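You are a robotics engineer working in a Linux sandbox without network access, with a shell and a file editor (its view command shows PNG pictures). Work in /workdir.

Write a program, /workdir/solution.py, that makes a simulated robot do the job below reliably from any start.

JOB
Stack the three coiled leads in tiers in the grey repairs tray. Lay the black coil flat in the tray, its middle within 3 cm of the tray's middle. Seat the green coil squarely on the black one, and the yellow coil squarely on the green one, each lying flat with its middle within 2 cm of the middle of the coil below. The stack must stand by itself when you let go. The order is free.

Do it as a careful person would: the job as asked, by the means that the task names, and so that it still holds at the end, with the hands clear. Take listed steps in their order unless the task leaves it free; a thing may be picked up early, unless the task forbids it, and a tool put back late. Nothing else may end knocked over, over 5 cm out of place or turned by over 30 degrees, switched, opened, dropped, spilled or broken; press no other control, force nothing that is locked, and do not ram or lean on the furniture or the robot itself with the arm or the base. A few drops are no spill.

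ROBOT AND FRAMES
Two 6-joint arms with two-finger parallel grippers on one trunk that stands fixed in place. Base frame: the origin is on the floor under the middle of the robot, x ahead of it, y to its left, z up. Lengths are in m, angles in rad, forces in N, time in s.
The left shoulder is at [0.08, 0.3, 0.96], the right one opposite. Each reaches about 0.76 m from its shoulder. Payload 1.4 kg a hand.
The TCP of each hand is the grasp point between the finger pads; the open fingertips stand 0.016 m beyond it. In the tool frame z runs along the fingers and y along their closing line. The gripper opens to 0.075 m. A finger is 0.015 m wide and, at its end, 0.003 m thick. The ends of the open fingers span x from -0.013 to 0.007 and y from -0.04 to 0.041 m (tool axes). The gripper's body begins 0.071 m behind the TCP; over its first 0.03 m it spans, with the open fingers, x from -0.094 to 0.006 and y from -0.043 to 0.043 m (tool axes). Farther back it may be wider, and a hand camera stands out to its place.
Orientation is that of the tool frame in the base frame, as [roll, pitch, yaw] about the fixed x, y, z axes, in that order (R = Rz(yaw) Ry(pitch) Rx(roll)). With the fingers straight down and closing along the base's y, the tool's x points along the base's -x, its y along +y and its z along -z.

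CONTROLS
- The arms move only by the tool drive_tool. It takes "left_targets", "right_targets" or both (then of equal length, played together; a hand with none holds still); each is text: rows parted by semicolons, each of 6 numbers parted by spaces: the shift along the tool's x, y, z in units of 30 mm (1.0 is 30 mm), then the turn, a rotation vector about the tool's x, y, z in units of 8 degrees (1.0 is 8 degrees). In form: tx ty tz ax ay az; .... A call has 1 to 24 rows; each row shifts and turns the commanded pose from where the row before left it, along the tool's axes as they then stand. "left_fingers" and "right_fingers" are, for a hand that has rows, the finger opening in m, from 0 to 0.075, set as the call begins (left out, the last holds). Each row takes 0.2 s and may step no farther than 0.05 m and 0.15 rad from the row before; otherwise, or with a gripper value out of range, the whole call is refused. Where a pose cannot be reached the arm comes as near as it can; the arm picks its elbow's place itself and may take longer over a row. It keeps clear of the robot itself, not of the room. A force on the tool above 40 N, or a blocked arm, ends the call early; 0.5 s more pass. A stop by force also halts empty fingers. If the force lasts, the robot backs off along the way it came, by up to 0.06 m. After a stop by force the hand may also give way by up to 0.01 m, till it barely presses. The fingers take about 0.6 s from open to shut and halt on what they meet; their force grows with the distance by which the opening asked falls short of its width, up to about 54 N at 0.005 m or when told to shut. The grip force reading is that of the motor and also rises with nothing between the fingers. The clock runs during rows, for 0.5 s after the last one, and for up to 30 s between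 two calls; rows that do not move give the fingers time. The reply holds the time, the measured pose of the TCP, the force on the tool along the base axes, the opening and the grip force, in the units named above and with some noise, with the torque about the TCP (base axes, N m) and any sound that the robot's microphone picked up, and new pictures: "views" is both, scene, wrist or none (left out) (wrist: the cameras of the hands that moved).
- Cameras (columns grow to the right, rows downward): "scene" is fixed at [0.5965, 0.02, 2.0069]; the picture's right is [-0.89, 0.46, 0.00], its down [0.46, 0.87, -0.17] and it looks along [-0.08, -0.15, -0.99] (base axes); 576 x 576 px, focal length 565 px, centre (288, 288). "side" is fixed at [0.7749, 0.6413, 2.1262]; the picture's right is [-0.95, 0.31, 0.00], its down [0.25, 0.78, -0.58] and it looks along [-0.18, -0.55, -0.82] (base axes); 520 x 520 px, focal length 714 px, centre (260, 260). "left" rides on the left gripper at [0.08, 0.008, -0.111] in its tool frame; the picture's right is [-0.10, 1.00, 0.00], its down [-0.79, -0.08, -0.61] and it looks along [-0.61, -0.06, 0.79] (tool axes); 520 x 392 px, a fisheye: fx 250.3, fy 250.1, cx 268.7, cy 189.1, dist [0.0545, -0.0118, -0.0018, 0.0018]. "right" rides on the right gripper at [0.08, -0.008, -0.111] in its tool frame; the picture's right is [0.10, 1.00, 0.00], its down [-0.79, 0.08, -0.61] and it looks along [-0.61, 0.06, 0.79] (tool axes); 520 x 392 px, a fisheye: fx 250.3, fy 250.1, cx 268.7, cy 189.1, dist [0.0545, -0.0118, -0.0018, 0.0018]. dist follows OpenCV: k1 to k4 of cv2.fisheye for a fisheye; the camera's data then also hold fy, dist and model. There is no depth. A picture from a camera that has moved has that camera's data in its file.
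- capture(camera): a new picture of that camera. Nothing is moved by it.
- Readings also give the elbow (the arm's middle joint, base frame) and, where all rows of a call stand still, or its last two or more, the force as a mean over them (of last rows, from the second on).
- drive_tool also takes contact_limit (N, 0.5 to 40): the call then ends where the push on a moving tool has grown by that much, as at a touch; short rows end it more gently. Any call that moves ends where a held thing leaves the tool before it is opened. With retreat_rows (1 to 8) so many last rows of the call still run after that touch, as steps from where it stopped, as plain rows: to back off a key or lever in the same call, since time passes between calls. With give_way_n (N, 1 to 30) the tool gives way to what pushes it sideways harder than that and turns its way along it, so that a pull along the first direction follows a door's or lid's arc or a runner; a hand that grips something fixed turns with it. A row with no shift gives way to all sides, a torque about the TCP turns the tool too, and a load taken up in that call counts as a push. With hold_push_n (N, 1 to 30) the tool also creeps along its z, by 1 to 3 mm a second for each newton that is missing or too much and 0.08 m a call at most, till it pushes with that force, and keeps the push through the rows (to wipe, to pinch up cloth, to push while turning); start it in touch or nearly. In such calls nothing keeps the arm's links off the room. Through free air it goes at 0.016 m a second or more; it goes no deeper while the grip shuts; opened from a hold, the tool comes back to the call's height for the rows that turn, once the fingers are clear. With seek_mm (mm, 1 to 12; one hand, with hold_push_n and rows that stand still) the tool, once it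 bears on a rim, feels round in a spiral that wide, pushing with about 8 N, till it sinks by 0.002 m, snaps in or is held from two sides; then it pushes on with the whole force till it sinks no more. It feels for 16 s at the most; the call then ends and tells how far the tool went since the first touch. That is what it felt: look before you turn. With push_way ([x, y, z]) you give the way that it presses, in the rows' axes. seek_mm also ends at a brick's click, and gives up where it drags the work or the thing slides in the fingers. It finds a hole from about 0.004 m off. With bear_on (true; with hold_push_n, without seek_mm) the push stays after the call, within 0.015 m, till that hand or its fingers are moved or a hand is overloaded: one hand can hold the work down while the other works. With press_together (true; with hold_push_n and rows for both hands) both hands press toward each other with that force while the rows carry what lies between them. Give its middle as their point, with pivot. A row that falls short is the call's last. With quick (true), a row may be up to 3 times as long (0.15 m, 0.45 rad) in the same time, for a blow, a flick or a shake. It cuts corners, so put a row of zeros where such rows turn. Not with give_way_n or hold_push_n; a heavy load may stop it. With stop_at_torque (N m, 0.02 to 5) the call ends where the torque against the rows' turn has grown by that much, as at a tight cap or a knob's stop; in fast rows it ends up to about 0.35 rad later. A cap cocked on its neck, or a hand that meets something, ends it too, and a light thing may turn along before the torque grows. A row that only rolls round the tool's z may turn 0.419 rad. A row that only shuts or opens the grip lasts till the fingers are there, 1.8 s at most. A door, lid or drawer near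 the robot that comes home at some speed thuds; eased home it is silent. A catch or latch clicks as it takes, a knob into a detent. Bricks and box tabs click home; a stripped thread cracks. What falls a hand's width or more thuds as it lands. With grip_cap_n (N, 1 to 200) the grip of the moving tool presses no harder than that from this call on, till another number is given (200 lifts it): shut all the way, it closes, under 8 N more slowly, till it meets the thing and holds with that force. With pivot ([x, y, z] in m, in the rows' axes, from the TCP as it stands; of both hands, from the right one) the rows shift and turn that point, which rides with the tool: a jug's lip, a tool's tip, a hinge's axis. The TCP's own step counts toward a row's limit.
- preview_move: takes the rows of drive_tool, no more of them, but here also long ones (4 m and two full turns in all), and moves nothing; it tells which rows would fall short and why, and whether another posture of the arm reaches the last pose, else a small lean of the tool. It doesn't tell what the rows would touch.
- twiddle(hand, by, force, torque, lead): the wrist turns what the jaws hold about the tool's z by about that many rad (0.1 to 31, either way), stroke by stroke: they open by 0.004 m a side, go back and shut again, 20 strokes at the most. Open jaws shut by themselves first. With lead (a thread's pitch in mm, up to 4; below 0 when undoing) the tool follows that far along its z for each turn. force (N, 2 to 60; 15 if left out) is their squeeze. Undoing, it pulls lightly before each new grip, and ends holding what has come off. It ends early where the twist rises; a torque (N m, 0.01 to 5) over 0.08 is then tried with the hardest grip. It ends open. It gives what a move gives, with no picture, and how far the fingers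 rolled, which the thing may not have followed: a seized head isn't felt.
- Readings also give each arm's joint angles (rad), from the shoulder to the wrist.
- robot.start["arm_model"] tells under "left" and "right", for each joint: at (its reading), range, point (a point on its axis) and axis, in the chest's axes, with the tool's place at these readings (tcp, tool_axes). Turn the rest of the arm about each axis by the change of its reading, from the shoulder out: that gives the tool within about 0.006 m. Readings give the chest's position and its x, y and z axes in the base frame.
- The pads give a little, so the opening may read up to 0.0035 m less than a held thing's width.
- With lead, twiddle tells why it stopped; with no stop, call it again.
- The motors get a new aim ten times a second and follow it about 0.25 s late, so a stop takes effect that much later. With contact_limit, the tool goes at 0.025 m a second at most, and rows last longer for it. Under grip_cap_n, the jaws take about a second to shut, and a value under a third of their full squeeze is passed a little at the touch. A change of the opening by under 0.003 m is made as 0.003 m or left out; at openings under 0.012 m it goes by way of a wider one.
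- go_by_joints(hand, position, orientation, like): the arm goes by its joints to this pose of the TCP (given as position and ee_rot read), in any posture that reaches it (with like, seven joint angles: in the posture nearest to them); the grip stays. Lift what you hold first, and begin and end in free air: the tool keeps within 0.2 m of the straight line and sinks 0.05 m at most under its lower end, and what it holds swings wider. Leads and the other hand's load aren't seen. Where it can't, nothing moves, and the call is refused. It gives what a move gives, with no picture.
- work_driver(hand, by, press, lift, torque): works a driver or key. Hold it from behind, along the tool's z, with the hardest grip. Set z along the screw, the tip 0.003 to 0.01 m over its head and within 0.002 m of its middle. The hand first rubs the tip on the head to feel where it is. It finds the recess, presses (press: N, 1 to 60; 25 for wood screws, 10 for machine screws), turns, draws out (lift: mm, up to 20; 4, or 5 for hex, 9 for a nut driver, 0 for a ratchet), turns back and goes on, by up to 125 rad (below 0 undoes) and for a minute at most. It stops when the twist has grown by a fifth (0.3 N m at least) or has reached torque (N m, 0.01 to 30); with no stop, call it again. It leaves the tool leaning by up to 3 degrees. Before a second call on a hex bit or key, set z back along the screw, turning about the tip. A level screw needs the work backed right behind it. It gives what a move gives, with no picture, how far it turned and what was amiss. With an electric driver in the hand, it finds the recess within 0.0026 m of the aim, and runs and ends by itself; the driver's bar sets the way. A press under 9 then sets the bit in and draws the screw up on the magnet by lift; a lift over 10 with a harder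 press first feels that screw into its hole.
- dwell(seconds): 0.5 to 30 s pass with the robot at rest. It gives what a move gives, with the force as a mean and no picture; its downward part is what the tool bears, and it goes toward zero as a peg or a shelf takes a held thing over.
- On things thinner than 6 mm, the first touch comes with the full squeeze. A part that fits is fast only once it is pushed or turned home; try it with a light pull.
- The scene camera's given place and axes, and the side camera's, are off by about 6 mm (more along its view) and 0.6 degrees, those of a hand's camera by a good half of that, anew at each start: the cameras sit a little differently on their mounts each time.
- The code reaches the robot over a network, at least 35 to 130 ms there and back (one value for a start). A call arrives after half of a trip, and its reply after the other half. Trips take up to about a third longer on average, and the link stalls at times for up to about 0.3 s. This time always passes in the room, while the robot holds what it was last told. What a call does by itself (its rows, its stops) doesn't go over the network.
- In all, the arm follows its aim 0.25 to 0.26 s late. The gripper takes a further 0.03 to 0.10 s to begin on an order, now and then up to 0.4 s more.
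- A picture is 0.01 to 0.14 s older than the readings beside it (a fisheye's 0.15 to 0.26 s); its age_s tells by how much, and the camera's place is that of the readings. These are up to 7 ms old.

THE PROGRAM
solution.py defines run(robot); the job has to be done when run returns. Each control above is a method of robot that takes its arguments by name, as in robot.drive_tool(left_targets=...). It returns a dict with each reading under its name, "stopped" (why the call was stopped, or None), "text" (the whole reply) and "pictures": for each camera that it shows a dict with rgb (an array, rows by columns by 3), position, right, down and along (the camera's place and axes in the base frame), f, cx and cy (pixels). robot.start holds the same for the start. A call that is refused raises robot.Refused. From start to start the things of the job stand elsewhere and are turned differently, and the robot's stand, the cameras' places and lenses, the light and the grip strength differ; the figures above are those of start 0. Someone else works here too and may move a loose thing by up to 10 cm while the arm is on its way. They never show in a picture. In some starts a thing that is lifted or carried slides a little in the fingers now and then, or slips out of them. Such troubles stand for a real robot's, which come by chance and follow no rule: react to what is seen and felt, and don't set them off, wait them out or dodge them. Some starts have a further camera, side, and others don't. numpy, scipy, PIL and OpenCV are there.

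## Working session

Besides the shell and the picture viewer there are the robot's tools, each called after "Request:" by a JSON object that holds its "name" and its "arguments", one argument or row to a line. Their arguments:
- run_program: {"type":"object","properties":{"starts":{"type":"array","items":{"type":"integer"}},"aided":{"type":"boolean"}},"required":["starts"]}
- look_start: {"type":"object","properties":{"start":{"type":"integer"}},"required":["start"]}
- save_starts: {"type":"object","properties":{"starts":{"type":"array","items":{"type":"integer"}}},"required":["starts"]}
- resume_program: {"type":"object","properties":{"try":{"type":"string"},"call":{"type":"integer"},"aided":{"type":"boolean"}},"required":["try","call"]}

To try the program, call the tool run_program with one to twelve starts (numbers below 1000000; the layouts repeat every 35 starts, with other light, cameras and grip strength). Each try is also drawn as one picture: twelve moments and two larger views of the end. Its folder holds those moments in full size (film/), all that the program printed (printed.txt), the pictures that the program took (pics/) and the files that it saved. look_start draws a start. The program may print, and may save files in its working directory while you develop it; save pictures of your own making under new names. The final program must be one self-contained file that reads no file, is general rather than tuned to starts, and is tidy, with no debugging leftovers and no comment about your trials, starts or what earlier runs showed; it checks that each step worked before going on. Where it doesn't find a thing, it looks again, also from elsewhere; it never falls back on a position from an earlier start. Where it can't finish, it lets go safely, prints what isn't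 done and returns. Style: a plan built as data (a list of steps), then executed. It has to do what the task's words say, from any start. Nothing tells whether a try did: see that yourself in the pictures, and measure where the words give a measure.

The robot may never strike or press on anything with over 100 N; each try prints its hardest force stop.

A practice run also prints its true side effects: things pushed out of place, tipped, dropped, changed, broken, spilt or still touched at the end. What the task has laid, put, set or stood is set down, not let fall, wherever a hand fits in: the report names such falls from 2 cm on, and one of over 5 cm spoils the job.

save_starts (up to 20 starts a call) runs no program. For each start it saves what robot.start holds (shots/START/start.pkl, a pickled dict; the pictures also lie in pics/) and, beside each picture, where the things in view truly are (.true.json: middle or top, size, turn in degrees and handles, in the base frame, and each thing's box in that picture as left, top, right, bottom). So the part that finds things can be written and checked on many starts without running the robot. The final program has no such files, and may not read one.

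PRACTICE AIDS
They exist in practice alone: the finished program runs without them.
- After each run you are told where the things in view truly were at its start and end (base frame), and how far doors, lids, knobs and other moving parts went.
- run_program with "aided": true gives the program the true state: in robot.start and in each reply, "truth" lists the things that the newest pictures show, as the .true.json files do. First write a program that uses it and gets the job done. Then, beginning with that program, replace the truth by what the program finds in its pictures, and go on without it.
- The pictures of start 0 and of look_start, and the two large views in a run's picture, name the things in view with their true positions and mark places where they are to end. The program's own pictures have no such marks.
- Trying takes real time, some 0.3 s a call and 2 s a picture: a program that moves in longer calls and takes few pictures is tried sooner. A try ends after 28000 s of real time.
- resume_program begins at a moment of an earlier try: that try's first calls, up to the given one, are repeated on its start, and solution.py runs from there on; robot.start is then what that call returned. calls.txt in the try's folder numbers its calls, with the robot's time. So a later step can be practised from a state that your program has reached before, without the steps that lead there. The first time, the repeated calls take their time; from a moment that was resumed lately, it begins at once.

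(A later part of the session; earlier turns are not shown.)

Request:
{"name": "run_program", "arguments": {
  "starts": [28,10,22,25,26,29,30,31,32,33,17,16],
  "aided": true
}}

```text
start 28: the program ran to its end; ended at 117 s after 80 calls; force stops 0; side effects: none; picture: runs/019_start28/film.png
truly, at the start (base frame, m): coiled lead middle [0.592, 0.351, 0.915], turned -87.0 degrees; repairs tray top [0.52, 0.142, 0.904], turned -90.0 degrees; coiled lead middle [0.411, -0.136, 0.915], turned 149.0 degrees; coiled lead middle [0.679, -0.23, 0.915], turned -119.0 degrees; case lid middle [0.132, -0.617, 1.06], turned to 0.0 degrees (shut 0.0, open 88.0); offcut of cable middle [0.388, -0.503, 0.883]; microphone case middle [0.149, -0.696, 1.074], turned -168.0 degrees; repairs tray middle [0.52, 0.142, 0.925], turned -90.0 degrees; front case latch middle [0.054, -0.662, 1.174], turned to -0.0 degrees (shut 0.0, open 80.0); foil pack middle [0.21, -0.705, 0.715], turned -80.0 degrees; manual middle [0.566, -0.67, 0.904], turned -76.0 degrees; headphones middle [0.1, -0.866, 1.074], turned -22.0 degrees; remote control middle [0.576, -0.7, 0.915], turned -20.0 degrees
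truly, at the end (base frame, m): coiled lead middle [0.524, 0.148, 0.919], turned -88.0 degrees; repairs tray top [0.523, 0.141, 0.904], turned -90.0 degrees; coiled lead middle [0.516, 0.146, 0.95], turned 162.0 degrees; coiled lead middle [0.516, 0.145, 0.98], turned -77.0 degrees; offcut of cable middle [0.388, -0.503, 0.883]; case lid middle [0.132, -0.617, 1.06], turned to 0.0 degrees (shut 0.0, open 88.0); repairs tray middle [0.523, 0.141, 0.925], turned -90.0 degrees; microphone case middle [0.149, -0.696, 1.074], turned -168.0 degrees; front case latch middle [0.054, -0.662, 1.174], turned to -0.0 degrees (shut 0.0, open 80.0)
truly, parts that move: case lid turns from 0 (shut) to 88 (open) degrees: 0 at the start, 0 to 0 on the way, 0 at the end; front case latch turns from 0 (shut) to 80 (open) degrees: -0 at the start, -0 to -0 on the way, -0 at the end; channel four level knob turns from 0 (shut) to 270 (open) degrees: 110 at the start, 110 to 110 on the way, 110 at the end; channel four bass knob turns from 0 (shut) to 270 (open) degrees: 70 at the start, 70 to 70 on the way, 70 at the end; channel four treble knob turns from 0 (shut) to 270 (open) degrees: 135 at the start, 135 to 135 on the way, 135 at the end; channel four input slides from 0 (shut) to 0 (open) mm: -0 at the start, -0 to -0 on the way, -0 at the end; channel three level knob turns from 0 (shut) to 270 (open) degrees: 160 at the start, 160 to 160 on the way, 160 at the end; channel three bass knob turns from 0 (shut) to 270 (open) degrees: 110 at the start, 110 to 110 on the way, 110 at the end

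start 10: the program ran to its end; ended at 151 s after 99 calls; force stops 0; side effects: none; picture: runs/019_start10/film.png
truly, at the start (base frame, m): coiled lead middle [0.515, 0.331, 0.915], turned 81.0 degrees; repairs tray top [0.52, 0.091, 0.904], turned -90.0 degrees; coiled lead middle [0.434, -0.165, 0.915], turned 23.0 degrees; coiled lead middle [0.732, -0.053, 0.915], turned 107.0 degrees; case lid middle [0.132, -0.567, 1.06], turned to 0.0 degrees (shut 0.0, open 88.0); offcut of cable middle [0.388, -0.453, 0.883]; foil pack middle [0.21, -0.655, 0.715], turned -80.0 degrees; channel four level knob middle [0.603, 0.61, 0.944], turned to 110.0 degrees (shut 0.0, open 270.0); manual middle [0.566, -0.62, 0.904], turned -76.0 degrees; channel three level knob middle [0.603, 0.66, 0.944], turned to 160.0 degrees (shut 0.0, open 270.0); remote control middle [0.576, -0.65, 0.915], turned -20.0 degrees; channel four bass knob middle [0.646, 0.61, 0.944], turned to 70.0 degrees (shut 0.0, open 270.0); channel two level knob middle [0.603, 0.71, 0.944], turned to 135.0 degrees (shut 0.0, open 270.0); channel three bass knob middle [0.646, 0.66, 0.944], turned to 110.0 degrees (shut 0.0, open 270.0)
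truly, at the end (base frame, m): coiled lead middle [0.521, 0.09, 0.919], turned 81.0 degrees; repairs tray top [0.521, 0.09, 0.904], turned -90.0 degrees; coiled lead middle [0.518, 0.092, 0.95], turned 59.0 degrees; coiled lead middle [0.516, 0.092, 0.98], turned 106.0 degrees; offcut of cable middle [0.388, -0.453, 0.883]; case lid middle [0.132, -0.567, 1.06], turned to 0.0 degrees (shut 0.0, open 88.0); repairs tray middle [0.521, 0.09, 0.925], turned -90.0 degrees; microphone case middle [0.149, -0.646, 1.074], turned -168.0 degrees
truly, parts that move: case lid turns from 0 (shut) to 88 (open) degrees: 0 at the start, 0 to 0 on the way, 0 at the end; channel four level knob turns from 0 (shut) to 270 (open) degrees: 110 at the start, 110 to 110 on the way, 110 at the end; channel three level knob turns from 0 (shut) to 270 (open) degrees: 160 at the start, 160 to 160 on the way, 160 at the end; channel four bass knob turns from 0 (shut) to 270 (open) degrees: 70 at the start, 70 to 70 on the way, 70 at the end; channel two level knob turns from 0 (shut) to 270 (open) degrees: 135 at the start, 135 to 135 on the way, 135 at the end; channel three bass knob turns from 0 (shut) to 270 (open) degrees: 110 at the start, 110 to 110 on the way, 110 at the end; channel four treble knob turns from 0 (shut) to 270 (open) degrees: 135 at the start, 135 to 135 on the way, 135 at the end; channel four input slides from 0 (shut) to 0 (open) mm: -0 at the start, -0 to -0 on the way, -0 at the end

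start 22: the program ran to its end; ended at 140 s after 87 calls; force stops 0; side effects: none; picture: runs/019_start22/film.png
truly, at the start (base frame, m): coiled lead middle [0.566, 0.453, 0.915], turned 43.0 degrees; repairs tray top [0.57, 0.092, 0.904], turned -90.0 degrees; coiled lead middle [0.561, -0.141, 0.915], turned -104.0 degrees; coiled lead middle [0.785, -0.192, 0.915], turned 176.0 degrees; offcut of cable middle [0.438, -0.453, 0.883]; case lid middle [0.182, -0.567, 1.06], turned to 0.0 degrees (shut 0.0, open 88.0); channel four level knob middle [0.653, 0.611, 0.944], turned to 110.0 degrees (shut 0.0, open 270.0); channel three level knob middle [0.653, 0.661, 0.944], turned to 160.0 degrees (shut 0.0, open 270.0); channel two level knob middle [0.653, 0.711, 0.944], turned to 135.0 degrees (shut 0.0, open 270.0); foil pack middle [0.26, -0.655, 0.715], turned -80.0 degrees; channel four bass knob middle [0.696, 0.611, 0.944], turned to 70.0 degrees (shut 0.0, open 270.0); channel one level knob middle [0.653, 0.761, 0.944], turned to 70.0 degrees (shut 0.0, open 270.0); channel three bass knob middle [0.696, 0.661, 0.944], turned to 110.0 degrees (shut 0.0, open 270.0); microphone case middle [0.199, -0.646, 1.074], turned -168.0 degrees; channel two bass knob middle [0.696, 0.711, 0.944], turned to 160.0 degrees (shut 0.0, open 270.0); small mixer middle [0.715, 0.686, 0.917], turned -90.0 degrees
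truly, at the end (base frame, m): coiled lead middle [0.57, 0.091, 0.919], turned -1.0 degrees; repairs tray top [0.574, 0.09, 0.904], turned -90.0 degrees; coiled lead middle [0.57, 0.087, 0.95], turned -89.0 degrees; coiled lead middle [0.564, 0.087, 0.98], turned -172.0 degrees; offcut of cable middle [0.438, -0.453, 0.883]; case lid middle [0.182, -0.567, 1.06], turned to 0.0 degrees (shut 0.0, open 88.0); microphone case middle [0.199, -0.646, 1.074], turned -168.0 degrees; repairs tray middle [0.574, 0.09, 0.925], turned -90.0 degrees
truly, parts that move: case lid turns from 0 (shut) to 88 (open) degrees: 0 at the start, 0 to 0 on the way, 0 at the end; channel four level knob turns from 0 (shut) to 270 (open) degrees: 110 at the start, 110 to 110 on the way, 110 at the end; channel three level knob turns from 0 (shut) to 270 (open) degrees: 160 at the start, 160 to 160 on the way, 160 at the end; channel two level knob turns from 0 (shut) to 270 (open) degrees: 135 at the start, 135 to 135 on the way, 135 at the end; channel four bass knob turns from 0 (shut) to 270 (open) degrees: 70 at the start, 70 to 70 on the way, 70 at the end; channel one level knob turns from 0 (shut) to 270 (open) degrees: 70 at the start, 70 to 70 on the way, 70 at the end; channel three bass knob turns from 0 (shut) to 270 (open) degrees: 110 at the start, 110 to 110 on the way, 110 at the end; channel two bass knob turns from 0 (shut) to 270 (open) degrees: 160 at the start, 160 to 160 on the way, 160 at the end

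start 25: the program ran to its end; ended at 179 s after 110 calls; force stops 0; side effects: none; picture: runs/019_start25/film.png
truly, at the start (base frame, m): coiled lead middle [0.525, 0.19, 0.915], turned -44.0 degrees; repairs tray top [0.52, -0.148, 0.904], turned -90.0 degrees; coiled lead middle [0.442, -0.459, 0.915], turned -139.0 degrees; coiled lead middle [0.684, -0.418, 0.915], turned 21.0 degrees; channel four level knob middle [0.603, 0.371, 0.944], turned to 110.0 degrees (shut 0.0, open 270.0); channel three level knob middle [0.603, 0.421, 0.944], turned to 160.0 degrees (shut 0.0, open 270.0); channel two level knob middle [0.603, 0.471, 0.944], turned to 135.0 degrees (shut 0.0, open 270.0); offcut of cable middle [0.388, -0.753, 0.883]; channel four bass knob middle [0.646, 0.371, 0.944], turned to 70.0 degrees (shut 0.0, open 270.0); channel three bass knob middle [0.646, 0.421, 0.944], turned to 110.0 degrees (shut 0.0, open 270.0); channel one level knob middle [0.603, 0.521, 0.944], turned to 70.0 degrees (shut 0.0, open 270.0); channel two bass knob middle [0.646, 0.471, 0.944], turned to 160.0 degrees (shut 0.0, open 270.0); channel four treble knob middle [0.689, 0.371, 0.944], turned to 135.0 degrees (shut 0.0, open 270.0); small mixer middle [0.665, 0.446, 0.917], turned -90.0 degrees; case lid middle [0.132, -0.867, 1.06], turned to 0.0 degrees (shut 0.0, open 88.0); channel three treble knob middle [0.689, 0.421, 0.944], turned to 70.0 degrees (shut 0.0, open 270.0)
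truly, at the end (base frame, m): coiled lead middle [0.53, -0.15, 0.919], turned 9.0 degrees; repairs tray top [0.529, -0.148, 0.904], turned -90.0 degrees; coiled lead middle [0.53, -0.146, 0.949], turned -68.0 degrees; coiled lead middle [0.531, -0.145, 0.979], turned 49.0 degrees; repairs tray middle [0.529, -0.148, 0.925], turned -90.0 degrees; channel four level knob middle [0.603, 0.371, 0.944], turned to 110.0 degrees (shut 0.0, open 270.0); channel three level knob middle [0.603, 0.421, 0.944], turned to 160.0 degrees (shut 0.0, open 270.0); channel two level knob middle [0.603, 0.471, 0.944], turned to 135.0 degrees (shut 0.0, open 270.0); channel four bass knob middle [0.646, 0.371, 0.944], turned to 70.0 degrees (shut 0.0, open 270.0)
truly, parts that move: channel four level knob turns from 0 (shut) to 270 (open) degrees: 110 at the start, 110 to 110 on the way, 110 at the end; channel three level knob turns from 0 (shut) to 270 (open) degrees: 160 at the start, 160 to 160 on the way, 160 at the end; channel two level knob turns from 0 (shut) to 270 (open) degrees: 135 at the start, 135 to 135 on the way, 135 at the end; channel four bass knob turns from 0 (shut) to 270 (open) degrees: 70 at the start, 70 to 70 on the way, 70 at the end; channel three bass knob turns from 0 (shut) to 270 (open) degrees: 110 at the start, 110 to 110 on the way, 110 at the end; channel one level knob turns from 0 (shut) to 270 (open) degrees: 70 at the start, 70 to 70 on the way, 70 at the end; channel two bass knob turns from 0 (shut) to 270 (open) degrees: 160 at the start, 160 to 160 on the way, 160 at the end; channel four treble knob turns from 0 (shut) to 270 (open) degrees: 135 at the start, 135 to 135 on the way, 135 at the end

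start 26: the program ran to its end; ended at 241 s after 144 calls; force stops 0; side effects: none; picture: runs/019_start26/film.png
truly, at the start (base frame, m): coiled lead middle [0.382, 0.064, 0.915], turned 16.0 degrees; repairs tray top [0.52, -0.199, 0.904], turned -90.0 degrees; coiled lead middle [0.46, -0.448, 0.917], turned -90.0 degrees; coiled lead middle [0.703, -0.437, 0.915], turned 67.0 degrees; offcut of cable middle [0.389, -0.552, 0.886]; case lid middle [0.132, -0.667, 1.06], turned to 0.0 degrees (shut 0.0, open 88.0); rear case latch middle [0.221, -0.676, 1.174], turned to -0.0 degrees (shut 0.0, open 80.0); channel four level knob middle [0.603, 0.319, 0.944], turned to 110.0 degrees (shut 0.0, open 270.0); channel three level knob middle [0.603, 0.369, 0.944], turned to 160.0 degrees (shut 0.0, open 270.0); microphone case middle [0.149, -0.746, 1.074], turned -168.0 degrees; channel two level knob middle [0.603, 0.419, 0.944], turned to 135.0 degrees (shut 0.0, open 270.0); front case latch middle [0.054, -0.712, 1.174], turned to -0.0 degrees (shut 0.0, open 80.0); channel four bass knob middle [0.646, 0.319, 0.944], turned to 70.0 degrees (shut 0.0, open 270.0); channel one level knob middle [0.603, 0.469, 0.944], turned to 70.0 degrees (shut 0.0, open 270.0); channel three bass knob middle [0.646, 0.369, 0.944], turned to 110.0 degrees (shut 0.0, open 270.0); channel two bass knob middle [0.646, 0.419, 0.944], turned to 160.0 degrees (shut 0.0, open 270.0)
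truly, at the end (base frame, m): coiled lead middle [0.517, -0.198, 0.919], turned -87.0 degrees; repairs tray top [0.52, -0.199, 0.904], turned -90.0 degrees; coiled lead middle [0.517, -0.198, 0.95], turned -43.0 degrees; coiled lead middle [0.514, -0.197, 0.98], turned 93.0 degrees; offcut of cable middle [0.379, -0.55, 0.883]; repairs tray middle [0.52, -0.199, 0.925], turned -90.0 degrees; channel four level knob middle [0.603, 0.319, 0.944], turned to 110.0 degrees (shut 0.0, open 270.0); case lid middle [0.132, -0.667, 1.06], turned to 0.0 degrees (shut 0.0, open 88.0); channel three level knob middle [0.603, 0.369, 0.944], turned to 160.0 degrees (shut 0.0, open 270.0); channel two level knob middle [0.603, 0.419, 0.944], turned to 135.0 degrees (shut 0.0, open 270.0); rear case latch middle [0.221, -0.676, 1.174], turned to -0.0 degrees (shut 0.0, open 80.0); channel one level knob middle [0.603, 0.469, 0.944], turned to 70.0 degrees (shut 0.0, open 270.0); channel four bass knob middle [0.646, 0.319, 0.944], turned to 70.0 degrees (shut 0.0, open 270.0); channel three bass knob middle [0.646, 0.369, 0.944], turned to 110.0 degrees (shut 0.0, open 270.0); channel two bass knob middle [0.646, 0.419, 0.944], turned to 160.0 degrees (shut 0.0, open 270.0); small mixer middle [0.665, 0.394, 0.917], turned -90.0 degrees
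truly, parts that move: case lid turns from 0 (shut) to 88 (open) degrees: 0 at the start, 0 to 0 on the way, 0 at the end; rear case latch turns from 0 (shut) to 80 (open) degrees: -0 at the start, -0 to -0 on the way, -0 at the end; channel four level knob turns from 0 (shut) to 270 (open) degrees: 110 at the start, 110 to 110 on the way, 110 at the end; channel three level knob turns from 0 (shut) to 270 (open) degrees: 160 at the start, 160 to 160 on the way, 160 at the end; channel two level knob turns from 0 (shut) to 270 (open) degrees: 135 at the start, 135 to 135 on the way, 135 at the end; front case latch turns from 0 (shut) to 80 (open) degrees: -0 at the start, -0 to -0 on the way, -0 at the end; channel four bass knob turns from 0 (shut) to 270 (open) degrees: 70 at the start, 70 to 70 on the way, 70 at the end; channel one level knob turns from 0 (shut) to 270 (open) degrees: 70 at the start, 70 to 70 on the way, 70 at the end

start 29: the program ran to its end; ended at 110 s after 69 calls; force stops 0; side effects: none; picture: runs/019_start29/film.png
truly, at the start (base frame, m): coiled lead middle [0.627, 0.236, 0.915], turned 98.0 degrees; repairs tray top [0.558, 0.0, 0.904], turned -90.0 degrees; coiled lead middle [0.379, -0.27, 0.915], turned 81.0 degrees; coiled lead middle [0.68, -0.347, 0.915], turned -153.0 degrees; case lid middle [0.132, -0.567, 1.06], turned to 0.0 degrees (shut 0.0, open 88.0); offcut of cable middle [0.388, -0.453, 0.883]; foil pack middle [0.21, -0.655, 0.715], turned -80.0 degrees; manual middle [0.566, -0.62, 0.904], turned -76.0 degrees; remote control middle [0.576, -0.65, 0.915], turned -20.0 degrees; repairs tray middle [0.558, 0.0, 0.925], turned -90.0 degrees; channel four level knob middle [0.641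, 0.519, 0.944], turned to 110.0 degrees (shut 0.0, open 270.0); channel three level knob middle [0.641, 0.569, 0.944], turned to 160.0 degrees (shut 0.0, open 270.0); channel four bass knob middle [0.684, 0.519, 0.944], turned to 70.0 degrees (shut 0.0, open 270.0)
truly, at the end (base frame, m): coiled lead middle [0.559, -0.004, 0.919], turned 84.0 degrees; repairs tray top [0.561, -0.002, 0.904], turned -90.0 degrees; coiled lead middle [0.557, -0.007, 0.95], turned 121.0 degrees; coiled lead middle [0.555, -0.01, 0.98], turned -105.0 degrees; offcut of cable middle [0.388, -0.453, 0.883]; case lid middle [0.132, -0.567, 1.06], turned to 0.0 degrees (shut 0.0, open 88.0); microphone case middle [0.149, -0.646, 1.074], turned -168.0 degrees; repairs tray middle [0.561, -0.002, 0.925], turned -90.0 degrees; channel four level knob middle [0.641, 0.519, 0.944], turned to 110.0 degrees (shut 0.0, open 270.0)
truly, parts that move: case lid turns from 0 (shut) to 88 (open) degrees: 0 at the start, 0 to 0 on the way, 0 at the end; channel four level knob turns from 0 (shut) to 270 (open) degrees: 110 at the start, 110 to 110 on the way, 110 at the end; channel three level knob turns from 0 (shut) to 270 (open) degrees: 160 at the start, 160 to 160 on the way, 160 at the end; channel four bass knob turns from 0 (shut) to 270 (open) degrees: 70 at the start, 70 to 70 on the way, 70 at the end; channel four treble knob turns from 0 (shut) to 270 (open) degrees: 135 at the start, 135 to 135 on the way, 135 at the end; channel three bass knob turns from 0 (shut) to 270 (open) degrees: 110 at the start, 110 to 110 on the way, 110 at the end; channel four input slides from 0 (shut) to 0 (open) mm: -0 at the start, -0 to -0 on the way, -0 at the end; channel three treble knob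 turns from 0 (shut) to 270 (open) degrees: 70 at the start, 70 to 70 on the way, 70 at the end

start 30: the program ran to its end; ended at 127 s after 82 calls; force stops 0; side effects: none; picture: runs/019_start30/film.png
truly, at the start (base frame, m): coiled lead middle [0.492, 0.212, 0.915], turned 131.0 degrees; repairs tray top [0.52, -0.127, 0.904], turned -90.0 degrees; coiled lead middle [0.454, -0.378, 0.918], turned -97.0 degrees; coiled lead middle [0.79, -0.397, 0.915], turned 106.0 degrees; case lid middle [0.132, -0.567, 1.06], turned to 0.0 degrees (shut 0.0, open 88.0); offcut of cable middle [0.381, -0.459, 0.883]; microphone case middle [0.149, -0.646, 1.074], turned -168.0 degrees; front case latch middle [0.054, -0.612, 1.174], turned to -0.0 degrees (shut 0.0, open 80.0); channel four level knob middle [0.603, 0.391, 0.944], turned to 110.0 degrees (shut 0.0, open 270.0); channel three level knob middle [0.603, 0.441, 0.944], turned to 160.0 degrees (shut 0.0, open 270.0); channel four bass knob middle [0.646, 0.391, 0.944], turned to 70.0 degrees (shut 0.0, open 270.0); channel two level knob middle [0.603, 0.491, 0.944], turned to 135.0 degrees (shut 0.0, open 270.0); foil pack middle [0.21, -0.655, 0.715], turned -80.0 degrees; headphones middle [0.1, -0.816, 1.074], turned -22.0 degrees; channel three bass knob middle [0.646, 0.441, 0.944], turned to 110.0 degrees (shut 0.0, open 270.0); manual middle [0.566, -0.62, 0.904], turned -76.0 degrees
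truly, at the end (base frame, m): coiled lead middle [0.521, -0.136, 0.919], turned 61.0 degrees; repairs tray top [0.521, -0.127, 0.904], turned -90.0 degrees; coiled lead middle [0.52, -0.134, 0.95], turned 2.0 degrees; coiled lead middle [0.517, -0.135, 0.98], turned 79.0 degrees; offcut of cable middle [0.38, -0.458, 0.883]; case lid middle [0.132, -0.567, 1.06], turned to 0.0 degrees (shut 0.0, open 88.0); rear case latch middle [0.221, -0.576, 1.174], turned to -0.0 degrees (shut 0.0, open 80.0); repairs tray middle [0.521, -0.127, 0.925], turned -90.0 degrees; microphone case middle [0.149, -0.646, 1.074], turned -168.0 degrees; channel four level knob middle [0.603, 0.391, 0.944], turned to 110.0 degrees (shut 0.0, open 270.0); front case latch middle [0.054, -0.612, 1.174], turned to -0.0 degrees (shut 0.0, open 80.0); channel three level knob middle [0.603, 0.441, 0.944], turned to 160.0 degrees (shut 0.0, open 270.0); channel two level knob middle [0.603, 0.491, 0.944], turned to 135.0 degrees (shut 0.0, open 270.0); channel four bass knob middle [0.646, 0.391, 0.944], turned to 70.0 degrees (shut 0.0, open 270.0)
truly, parts that move: case lid turns from 0 (shut) to 88 (open) degrees: 0 at the start, 0 to 0 on the way, 0 at the end; front case latch turns from 0 (shut) to 80 (open) degrees: -0 at the start, -0 to -0 on the way, -0 at the end; channel four level knob turns from 0 (shut) to 270 (open) degrees: 110 at the start, 110 to 110 on the way, 110 at the end; channel three level knob turns from 0 (shut) to 270 (open) degrees: 160 at the start, 160 to 160 on the way, 160 at the end; channel four bass knob turns from 0 (shut) to 270 (open) degrees: 70 at the start, 70 to 70 on the way, 70 at the end; channel two level knob turns from 0 (shut) to 270 (open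) degrees: 135 at the start, 135 to 135 on the way, 135 at the end; channel three bass knob turns from 0 (shut) to 270 (open) degrees: 110 at the start, 110 to 110 on the way, 110 at the end; channel one level knob turns from 0 (shut) to 270 (open) degrees: 70 at the start, 70 to 70 on the way, 70 at the end

start 31: the program ran to its end; ended at 150 s after 90 calls; force stops 0; side effects: none; picture: runs/019_start31/film.png
truly, at the start (base frame, m): coiled lead middle [0.45, 0.417, 0.915], turned -162.0 degrees; repairs tray top [0.57, 0.033, 0.904], turned -90.0 degrees; coiled lead middle [0.584, -0.245, 0.915], turned 40.0 degrees; coiled lead middle [0.791, -0.278, 0.915], turned 127.0 degrees; offcut of cable middle [0.438, -0.553, 0.883]; channel four level knob middle [0.653, 0.551, 0.944], turned to 110.0 degrees (shut 0.0, open 270.0); channel three level knob middle [0.653, 0.601, 0.944], turned to 160.0 degrees (shut 0.0, open 270.0); channel two level knob middle [0.653, 0.651, 0.944], turned to 135.0 degrees (shut 0.0, open 270.0); channel one level knob middle [0.653, 0.701, 0.944], turned to 70.0 degrees (shut 0.0, open 270.0); channel four bass knob middle [0.696, 0.551, 0.944], turned to 70.0 degrees (shut 0.0, open 270.0); channel three bass knob middle [0.696, 0.601, 0.944], turned to 110.0 degrees (shut 0.0, open 270.0); channel two bass knob middle [0.696, 0.651, 0.944], turned to 160.0 degrees (shut 0.0, open 270.0); small mixer middle [0.715, 0.626, 0.917], turned -90.0 degrees; channel one bass knob middle [0.696, 0.701, 0.944], turned to 135.0 degrees (shut 0.0, open 270.0); channel four treble knob middle [0.739, 0.551, 0.944], turned to 135.0 degrees (shut 0.0, open 270.0); channel three treble knob middle [0.739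, 0.601, 0.944], turned to 70.0 degrees (shut 0.0, open 270.0)
truly, at the end (base frame, m): coiled lead middle [0.57, 0.031, 0.919], turned 121.0 degrees; repairs tray top [0.571, 0.033, 0.904], turned -90.0 degrees; coiled lead middle [0.572, 0.033, 0.95], turned 49.0 degrees; coiled lead middle [0.568, 0.031, 0.98], turned 166.0 degrees; offcut of cable middle [0.438, -0.553, 0.883]; case lid middle [0.182, -0.667, 1.06], turned to 0.0 degrees (shut 0.0, open 88.0); rear case latch middle [0.271, -0.676, 1.174], turned to -0.0 degrees (shut 0.0, open 80.0); repairs tray middle [0.571, 0.033, 0.925], turned -90.0 degrees
truly, parts that move: channel four level knob turns from 0 (shut) to 270 (open) degrees: 110 at the start, 110 to 110 on the way, 110 at the end; channel three level knob turns from 0 (shut) to 270 (open) degrees: 160 at the start, 160 to 160 on the way, 160 at the end; channel two level knob turns from 0 (shut) to 270 (open) degrees: 135 at the start, 135 to 135 on the way, 135 at the end; channel one level knob turns from 0 (shut) to 270 (open) degrees: 70 at the start, 70 to 70 on the way, 70 at the end; channel four bass knob turns from 0 (shut) to 270 (open) degrees: 70 at the start, 70 to 70 on the way, 70 at the end; channel three bass knob turns from 0 (shut) to 270 (open) degrees: 110 at the start, 110 to 110 on the way, 110 at the end; channel two bass knob turns from 0 (shut) to 270 (open) degrees: 160 at the start, 160 to 160 on the way, 160 at the end; channel one bass knob turns from 0 (shut) to 270 (open) degrees: 135 at the start, 135 to 135 on the way, 135 at the end

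start 32: the program ran to its end; ended at 144 s after 94 calls; force stops 0; side effects: none; picture: runs/019_start32/film.png
truly, at the start (base frame, m): coiled lead middle [0.57, 0.295, 0.915], turned 111.0 degrees; repairs tray top [0.533, -0.05, 0.904], turned -90.0 degrees; coiled lead middle [0.501, -0.308, 0.915], turned -12.0 degrees; coiled lead middle [0.748, -0.212, 0.915], turned -71.0 degrees; offcut of cable middle [0.438, -0.503, 0.883]; repairs tray middle [0.533, -0.05, 0.925], turned -90.0 degrees; channel four level knob middle [0.617, 0.469, 0.944], turned to 110.0 degrees (shut 0.0, open 270.0); case lid middle [0.182, -0.617, 1.06], turned to 0.0 degrees (shut 0.0, open 88.0); channel three level knob middle [0.617, 0.519, 0.944], turned to 160.0 degrees (shut 0.0, open 270.0); channel four bass knob middle [0.66, 0.469, 0.944], turned to 70.0 degrees (shut 0.0, open 270.0); channel two level knob middle [0.617, 0.569, 0.944], turned to 135.0 degrees (shut 0.0, open 270.0); channel three bass knob middle [0.66, 0.519, 0.944], turned to 110.0 degrees (shut 0.0, open 270.0); channel four treble knob middle [0.703, 0.469, 0.944], turned to 135.0 degrees (shut 0.0, open 270.0); rear case latch middle [0.271, -0.626, 1.174], turned to -0.0 degrees (shut 0.0, open 80.0); foil pack middle [0.26, -0.705, 0.715], turned -80.0 degrees; small mixer middle [0.679, 0.544, 0.917], turned -90.0 degrees
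truly, at the end (base frame, m): coiled lead middle [0.53, -0.055, 0.919], turned 80.0 degrees; repairs tray top [0.534, -0.051, 0.904], turned -90.0 degrees; coiled lead middle [0.53, -0.056, 0.95], turned 94.0 degrees; coiled lead middle [0.528, -0.058, 0.98], turned -85.0 degrees; offcut of cable middle [0.438, -0.503, 0.883]; case lid middle [0.182, -0.617, 1.06], turned to 0.0 degrees (shut 0.0, open 88.0); rear case latch middle [0.271, -0.626, 1.174], turned to -0.0 degrees (shut 0.0, open 80.0); repairs tray middle [0.534, -0.051, 0.925], turned -90.0 degrees; front case latch middle [0.104, -0.662, 1.174], turned to -0.0 degrees (shut 0.0, open 80.0); channel four level knob middle [0.617, 0.469, 0.944], turned to 110.0 degrees (shut 0.0, open 270.0); microphone case middle [0.199, -0.696, 1.074], turned -168.0 degrees; channel three level knob middle [0.617, 0.519, 0.944], turned to 160.0 degrees (shut 0.0, open 270.0)
truly, parts that move: channel four level knob turns from 0 (shut) to 270 (open) degrees: 110 at the start, 110 to 110 on the way, 110 at the end; case lid turns from 0 (shut) to 88 (open) degrees: 0 at the start, 0 to 0 on the way, 0 at the end; channel three level knob turns from 0 (shut) to 270 (open) degrees: 160 at the start, 160 to 160 on the way, 160 at the end; channel four bass knob turns from 0 (shut) to 270 (open) degrees: 70 at the start, 70 to 70 on the way, 70 at the end; channel two level knob turns from 0 (shut) to 270 (open) degrees: 135 at the start, 135 to 135 on the way, 135 at the end; channel three bass knob turns from 0 (shut) to 270 (open) degrees: 110 at the start, 110 to 110 on the way, 110 at the end; channel four treble knob turns from 0 (shut) to 270 (open) degrees: 135 at the start, 135 to 135 on the way, 135 at the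 end; rear case latch turns from 0 (shut) to 80 (open) degrees: -0 at the start, -0 to -0 on the way, -0 at the end

start 33: the program ran to its end; ended at 131 s after 83 calls; force stops 0; side effects: none; picture: runs/019_start33/film.png
truly, at the start (base frame, m): coiled lead middle [0.571, 0.264, 0.915], turned -90.0 degrees; repairs tray top [0.578, 0.0, 0.904], turned -90.0 degrees; coiled lead middle [0.386, -0.258, 0.915], turned 159.0 degrees; coiled lead middle [0.766, -0.306, 0.915], turned -12.0 degrees; case lid middle [0.132, -0.567, 1.06], turned to 0.0 degrees (shut 0.0, open 88.0); offcut of cable middle [0.388, -0.453, 0.883]; microphone case middle [0.149, -0.646, 1.074], turned -168.0 degrees; manual middle [0.566, -0.62, 0.904], turned -76.0 degrees; remote control middle [0.576, -0.65, 0.915], turned -20.0 degrees; repairs tray middle [0.578, 0.0, 0.925], turned -90.0 degrees; channel four level knob middle [0.661, 0.519, 0.944], turned to 110.0 degrees (shut 0.0, open 270.0)
truly, at the end (base frame, m): coiled lead middle [0.585, -0.001, 0.919], turned -68.0 degrees; repairs tray top [0.585, -0.002, 0.904], turned -90.0 degrees; coiled lead middle [0.59, 0.002, 0.949], turned 102.0 degrees; coiled lead middle [0.592, 0.002, 0.979], turned 28.0 degrees; offcut of cable middle [0.388, -0.453, 0.883]; case lid middle [0.132, -0.567, 1.06], turned to 0.0 degrees (shut 0.0, open 88.0); microphone case middle [0.149, -0.646, 1.074], turned -168.0 degrees
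truly, parts that move: case lid turns from 0 (shut) to 88 (open) degrees: 0 at the start, 0 to 0 on the way, 0 at the end; channel four level knob turns from 0 (shut) to 270 (open) degrees: 110 at the start, 110 to 110 on the way, 110 at the end; channel four bass knob turns from 0 (shut) to 270 (open) degrees: 70 at the start, 70 to 70 on the way, 70 at the end; channel four treble knob turns from 0 (shut) to 270 (open) degrees: 135 at the start, 135 to 135 on the way, 135 at the end; channel three level knob turns from 0 (shut) to 270 (open) degrees: 160 at the start, 160 to 160 on the way, 160 at the end; channel three bass knob turns from 0 (shut) to 270 (open) degrees: 110 at the start, 110 to 110 on the way, 110 at the end; channel four input slides from 0 (shut) to 0 (open) mm: -0 at the start, -0 to -0 on the way, -0 at the end; channel three treble knob turns from 0 (shut) to 270 (open) degrees: 70 at the start, 70 to 70 on the way, 70 at the end

start 17: the program ran to its end; ended at 181 s after 109 calls; force stops 0; side effects: none; picture: runs/019_start17/film.png
truly, at the start (base frame, m): coiled lead middle [0.58, 0.335, 0.915], turned -72.0 degrees; repairs tray top [0.697, 0.0, 0.904], turned -90.0 degrees; coiled lead middle [0.499, -0.273, 0.915], turned 93.0 degrees; coiled lead middle [0.802, -0.327, 0.915], turned 80.0 degrees; case lid middle [0.132, -0.567, 1.06], turned to 0.0 degrees (shut 0.0, open 88.0); offcut of cable middle [0.388, -0.453, 0.883]; microphone case middle [0.149, -0.646, 1.074], turned -168.0 degrees; foil pack middle [0.21, -0.655, 0.715], turned -80.0 degrees; manual middle [0.566, -0.62, 0.904], turned -76.0 degrees; remote control middle [0.576, -0.65, 0.915], turned -20.0 degrees
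truly, at the end (base frame, m): coiled lead middle [0.679, 0.003, 0.919], turned -72.0 degrees; repairs tray top [0.698, 0.0, 0.904], turned -90.0 degrees; coiled lead middle [0.678, -0.002, 0.949], turned 69.0 degrees; coiled lead middle [0.674, 0.0, 0.98], turned 119.0 degrees; offcut of cable middle [0.388, -0.453, 0.883]; case lid middle [0.132, -0.567, 1.06], turned to 0.0 degrees (shut 0.0, open 88.0); microphone case middle [0.149, -0.646, 1.074], turned -168.0 degrees; foil pack middle [0.21, -0.655, 0.715], turned -80.0 degrees
truly, parts that move: case lid turns from 0 (shut) to 88 (open) degrees: 0 at the start, 0 to 0 on the way, 0 at the end; channel four level knob turns from 0 (shut) to 270 (open) degrees: 110 at the start, 110 to 110 on the way, 110 at the end; channel three level knob turns from 0 (shut) to 270 (open) degrees: 160 at the start, 160 to 160 on the way, 160 at the end; channel four bass knob turns from 0 (shut) to 270 (open) degrees: 70 at the start, 70 to 70 on the way, 70 at the end; channel three bass knob turns from 0 (shut) to 270 (open) degrees: 110 at the start, 110 to 110 on the way, 110 at the end; channel two level knob turns from 0 (shut) to 270 (open) degrees: 135 at the start, 135 to 135 on the way, 135 at the end; channel four treble knob turns from 0 (shut) to 270 (open) degrees: 135 at the start, 135 to 135 on the way, 135 at the end; channel three treble knob turns from 0 (shut) to 270 (open) degrees: 70 at the start, 70 to 70 on the way, 70 at the end

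start 16: the program ran to its end; ended at 150 s after 91 calls; force stops 0; side effects: none; picture: runs/019_start16/film.png
truly, at the start (base frame, m): coiled lead middle [0.46, 0.23, 0.915], turned -29.0 degrees; repairs tray top [0.494, -0.1, 0.904], turned -90.0 degrees; coiled lead middle [0.447, -0.337, 0.915], turned -103.0 degrees; coiled lead middle [0.747, -0.409, 0.915], turned -160.0 degrees; offcut of cable middle [0.438, -0.553, 0.883]; channel four level knob middle [0.577, 0.419, 0.944], turned to 110.0 degrees (shut 0.0, open 270.0); channel three level knob middle [0.577, 0.469, 0.944], turned to 160.0 degrees (shut 0.0, open 270.0); channel four bass knob middle [0.62, 0.419, 0.944], turned to 70.0 degrees (shut 0.0, open 270.0); repairs tray middle [0.494, -0.1, 0.925], turned -90.0 degrees; channel two level knob middle [0.577, 0.519, 0.944], turned to 135.0 degrees (shut 0.0, open 270.0); case lid middle [0.182, -0.667, 1.06], turned to 0.0 degrees (shut 0.0, open 88.0); channel three bass knob middle [0.62, 0.469, 0.944], turned to 110.0 degrees (shut 0.0, open 270.0); channel four treble knob middle [0.663, 0.419, 0.944], turned to 135.0 degrees (shut 0.0, open 270.0); small mixer middle [0.639, 0.494, 0.917], turned -90.0 degrees; channel one level knob middle [0.577, 0.569, 0.944], turned to 70.0 degrees (shut 0.0, open 270.0); channel two bass knob middle [0.62, 0.519, 0.944], turned to 160.0 degrees (shut 0.0, open 270.0)
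truly, at the end (base frame, m): coiled lead middle [0.492, -0.103, 0.919], turned 2.0 degrees; repairs tray top [0.494, -0.1, 0.904], turned -90.0 degrees; coiled lead middle [0.492, -0.103, 0.95], turned 0.0 degrees; coiled lead middle [0.487, -0.104, 0.98], turned -138.0 degrees; repairs tray middle [0.494, -0.1, 0.925], turned -90.0 degrees; offcut of cable middle [0.438, -0.553, 0.883]; channel four level knob middle [0.577, 0.419, 0.944], turned to 110.0 degrees (shut 0.0, open 270.0); channel three level knob middle [0.577, 0.469, 0.944], turned to 160.0 degrees (shut 0.0, open 270.0); case lid middle [0.182, -0.667, 1.06], turned to 0.0 degrees (shut 0.0, open 88.0); channel four bass knob middle [0.62, 0.419, 0.944], turned to 70.0 degrees (shut 0.0, open 270.0); channel two level knob middle [0.577, 0.519, 0.944], turned to 135.0 degrees (shut 0.0, open 270.0); channel three bass knob middle [0.62, 0.469, 0.944], turned to 110.0 degrees (shut 0.0, open 270.0); rear case latch middle [0.271, -0.676, 1.174], turned to -0.0 degrees (shut 0.0, open 80.0); channel one level knob middle [0.577, 0.569, 0.944], turned to 70.0 degrees (shut 0.0, open 270.0); channel two bass knob middle [0.62, 0.519, 0.944], turned to 160.0 degrees (shut 0.0, open 270.0); channel four treble knob middle [0.663, 0.419, 0.944], turned to 135.0 degrees (shut 0.0, open 270.0)
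truly, parts that move: channel four level knob turns from 0 (shut) to 270 (open) degrees: 110 at the start, 110 to 110 on the way, 110 at the end; channel three level knob turns from 0 (shut) to 270 (open) degrees: 160 at the start, 160 to 160 on the way, 160 at the end; channel four bass knob turns from 0 (shut) to 270 (open) degrees: 70 at the start, 70 to 70 on the way, 70 at the end; channel two level knob turns from 0 (shut) to 270 (open) degrees: 135 at the start, 135 to 135 on the way, 135 at the end; case lid turns from 0 (shut) to 88 (open) degrees: 0 at the start, 0 to 0 on the way, 0 at the end; channel three bass knob turns from 0 (shut) to 270 (open) degrees: 110 at the start, 110 to 110 on the way, 110 at the end; channel four treble knob turns from 0 (shut) to 270 (open) degrees: 135 at the start, 135 to 135 on the way, 135 at the end; channel one level knob turns from 0 (shut) to 270 (open) degrees: 70 at the start, 70 to 70 on the way, 70 at the end
```

```bash
cd /workdir; cat sum.py sum3.py show.sh; python sum.py '019*'; python sum3.py '019*'
```

```text
import re,sys,glob,math
for d in sorted(sum([glob.glob('runs/'+p) for p in sys.argv[1:]],[])):
    L=[l.rstrip() for l in open(d+'/printed.txt') if l.strip()];ev=[]
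    for l in L:
        w=l.split()
        if w[0] in('TAKE','DRAW'): ev.append(('T' if w[0]=='TAKE' else 'D')+w[1][0]+w[2][0])
        elif w[0]=='LAY' and w[3][0]=='[': ev.append('via')
        elif w[0]=='release': ev.append('t%s/h%s'%(w[w.index('tilt')+1],w[-1]))
        elif w[0]=='CHANGED': ev.append('CHG')
        elif w[0]=='PUT': ev.append('BACK')
        elif '-> False' in l: ev.append('x')
        elif w[0]=='!!': ev.append('SLIP' if 'left the tool' in l else 'FORCE' if 'passed its limit' in l else 'BLOCK' if 'blocked' in l else 'OOR' if 'out of reach' in l else 'REF' if 'REFUSED' in l else 'snd')
        elif w[0] in('Not','Traceback'): ev.append(l[:30])
    last=[l for l in L if l.startswith('SURVEY')][-1]
    P={m[0]:(int(m[1]),int(m[2])) for m in re.findall(r'\| (\w+) \[(\d+) (-?\d+) ',last)};m=re.search(r'tray \[(\d+) (-?\d+)',last);P['tray']=m and (int(m[1]),int(m[2]))
    off=[round(math.dist(P[a],P[b])) if P.get(a) and P.get(b) else None for a,b in(('black','tray'),('green','black'),('yellow','green'))]
    print(d[5:],off,' '.join(ev),L[-1][10:])
import re,sys,glob,numpy as np
V=lambda s:np.array([int(x) for x in s.split()])
for d in sorted(sum([glob.glob('runs/'+p) for p in sys.argv[1:]],[])):
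    L=[l.rstrip() for l in open(d+'/printed.txt') if l.strip()];pend=None;hov=None
    for l in L:
        w=l.split()
        if w[0]=='LAY': col=w[2];hand=w[1][0];hov=None;ns=0
        elif w[0].startswith('see@') and w[1]=='scene':
            m=re.search(r'q([\d.]+) s([\d.]+) \[(.*?)\](?:T\[(.*?)\] tilt (\d+))?',l);hov=m;ns+=1
        elif w[0]=='release' and hov: pend=(V(re.search(r'\[(.*?)\]',l)[1]),w[w.index('tilt')+1],w[-1])
        elif w[0]=='SURVEY' and pend:
            m=re.search(col+r' \[(.*?)\] t\d+ T\[(.*?)\]',l)
            if m and hov[4]:
                sf,tf,sh,th=V(m[1]),V(m[2]),V(hov[3]),V(hov[4]);e=(sf-pend[0])[:2]
                if np.hypot(*e)>=float(5): print(d[5:],hand,col,'err',e,'= sight',((sf-tf)-(sh-th))[:2],'+ move',((tf-th)-(pend[0]-sh))[:2],'q',hov[1],'s',hov[2],'n',ns,'tilt plan',pend[1],'hover true',hov[5],'dz',(th-sh)[2],'h',pend[2])
            pend=None
cd /workdir; pat=$1; shift; for r in "$@"; do for d in runs/$r; do echo "== $d"; grep -v '^$' $d/printed.txt | grep -E "$pat" | cut -c1-${W:-250}; done; done
019_start10 [1, 3, 1] Tlb SLIP BACK x Tlb t0/h2 Tlg t0/h-2 Dry Try t0/h5 99 clock 151.3
019_start16 [4, 2, 4] Tlb x Tlb x Tlb t6/h2 Trg t0/h2 Dry Try t0/h2 91 clock 149.8
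019_start17 [17, 5, 3] Tlb SLIP BACK x Tlb t14/h3 Trg SLIP BACK x Trg t10/h2 Dry Try t12/h2 109 clock 180.9
019_start22 [4, 3, 4] Tlb CHG x Tlb t0/h1 Trg t0/h3 Dry Try t2/h5 87 clock 140.2
019_start25 [9, 5, 5] Tlb t0/h7 Trg t0/h11 Trg x Trg x Trg x Trg t0/h-1 Try t0/h1 110 clock 178.5
019_start26 [3, 1, 2] Trb x Trb SLIP BACK x Trb x Trb BACK t0/h9 x Trb t0/h-4 Trg t0/h0 Dry Try SLIP BACK x Try t0/h0 144 clock 241.2
019_start28 [3, 8, 2] Tlb CHG x Tlb t0/h0 Tlg t0/h-3 Try t2/h3 80 clock 117.3
019_start29 [3, 3, 1] Tlb t0/h2 Trg t0/h3 Try t0/h3 69 clock 110.3
019_start30 [5, 1, 4] Tlb t0/h11 Trg t0/h-2 Dry Try t0/h2 82 clock 126.8
019_start31 [1, 2, 4] Tlb t0/h6 Trg SLIP BACK x Trg t0/h4 Dry Try t0/h5 90 clock 149.7
019_start32 [4, 4, 4] Tlb x Tlb t0/h12 Trg t0/h3 Dry Try t0/h4 94 clock 143.9
019_start33 [1, 8, 2] Tlb t0/h2 Trg t0/h10 Dry Try t0/h3 83 clock 131.3
019_start16 l black err [ 2 -5] = sight [ 0 -7] + move [2 2] q 0.85 s 0.72 n 2 tilt plan 6 hover true 18 dz 6 h 2
019_start25 l black err [ 4 -7] = sight [ 1 -4] + move [ 3 -3] q 0.71 s 0.60 n 2 tilt plan 0 hover true 4 dz -9 h 7
019_start25 r green err [ 60 -51] = sight [-11 -49] + move [71 -2] q 0.10 s 0.67 n 2 tilt plan 0 hover true 0 dz -67 h 11
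019_start25 r green err [2 5] = sight [-1  4] + move [3 1] q 0.89 s 0.70 n 2 tilt plan 0 hover true 8 dz 9 h -1
019_start25 r yellow err [5 1] = sight [3 0] + move [2 1] q 0.95 s 0.62 n 2 tilt plan 0 hover true 3 dz 2 h 1
019_start26 r black err [10  1] = sight [0 0] + move [10  1] q 0.94 s 0.67 n 1 tilt plan 0 hover true 6 dz -6 h 9
019_start28 l green err [-8  0] = sight [-2 -2] + move [-6  2] q 0.98 s 0.58 n 2 tilt plan 0 hover true 2 dz 8 h -3
019_start30 l black err [ 2 -5] = sight [ 1 -5] + move [1 0] q 0.92 s 0.57 n 2 tilt plan 0 hover true 2 dz -13 h 11
019_start33 l black err [ 7 -3] = sight [1 0] + move [ 6 -3] q 0.88 s 0.65 n 2 tilt plan 0 hover true 3 dz -4 h 2
019_start33 r green err [7 4] = sight [3 3] + move [4 1] q 0.83 s 0.45 n 3 tilt plan 0 hover true 3 dz -10 h 10
```

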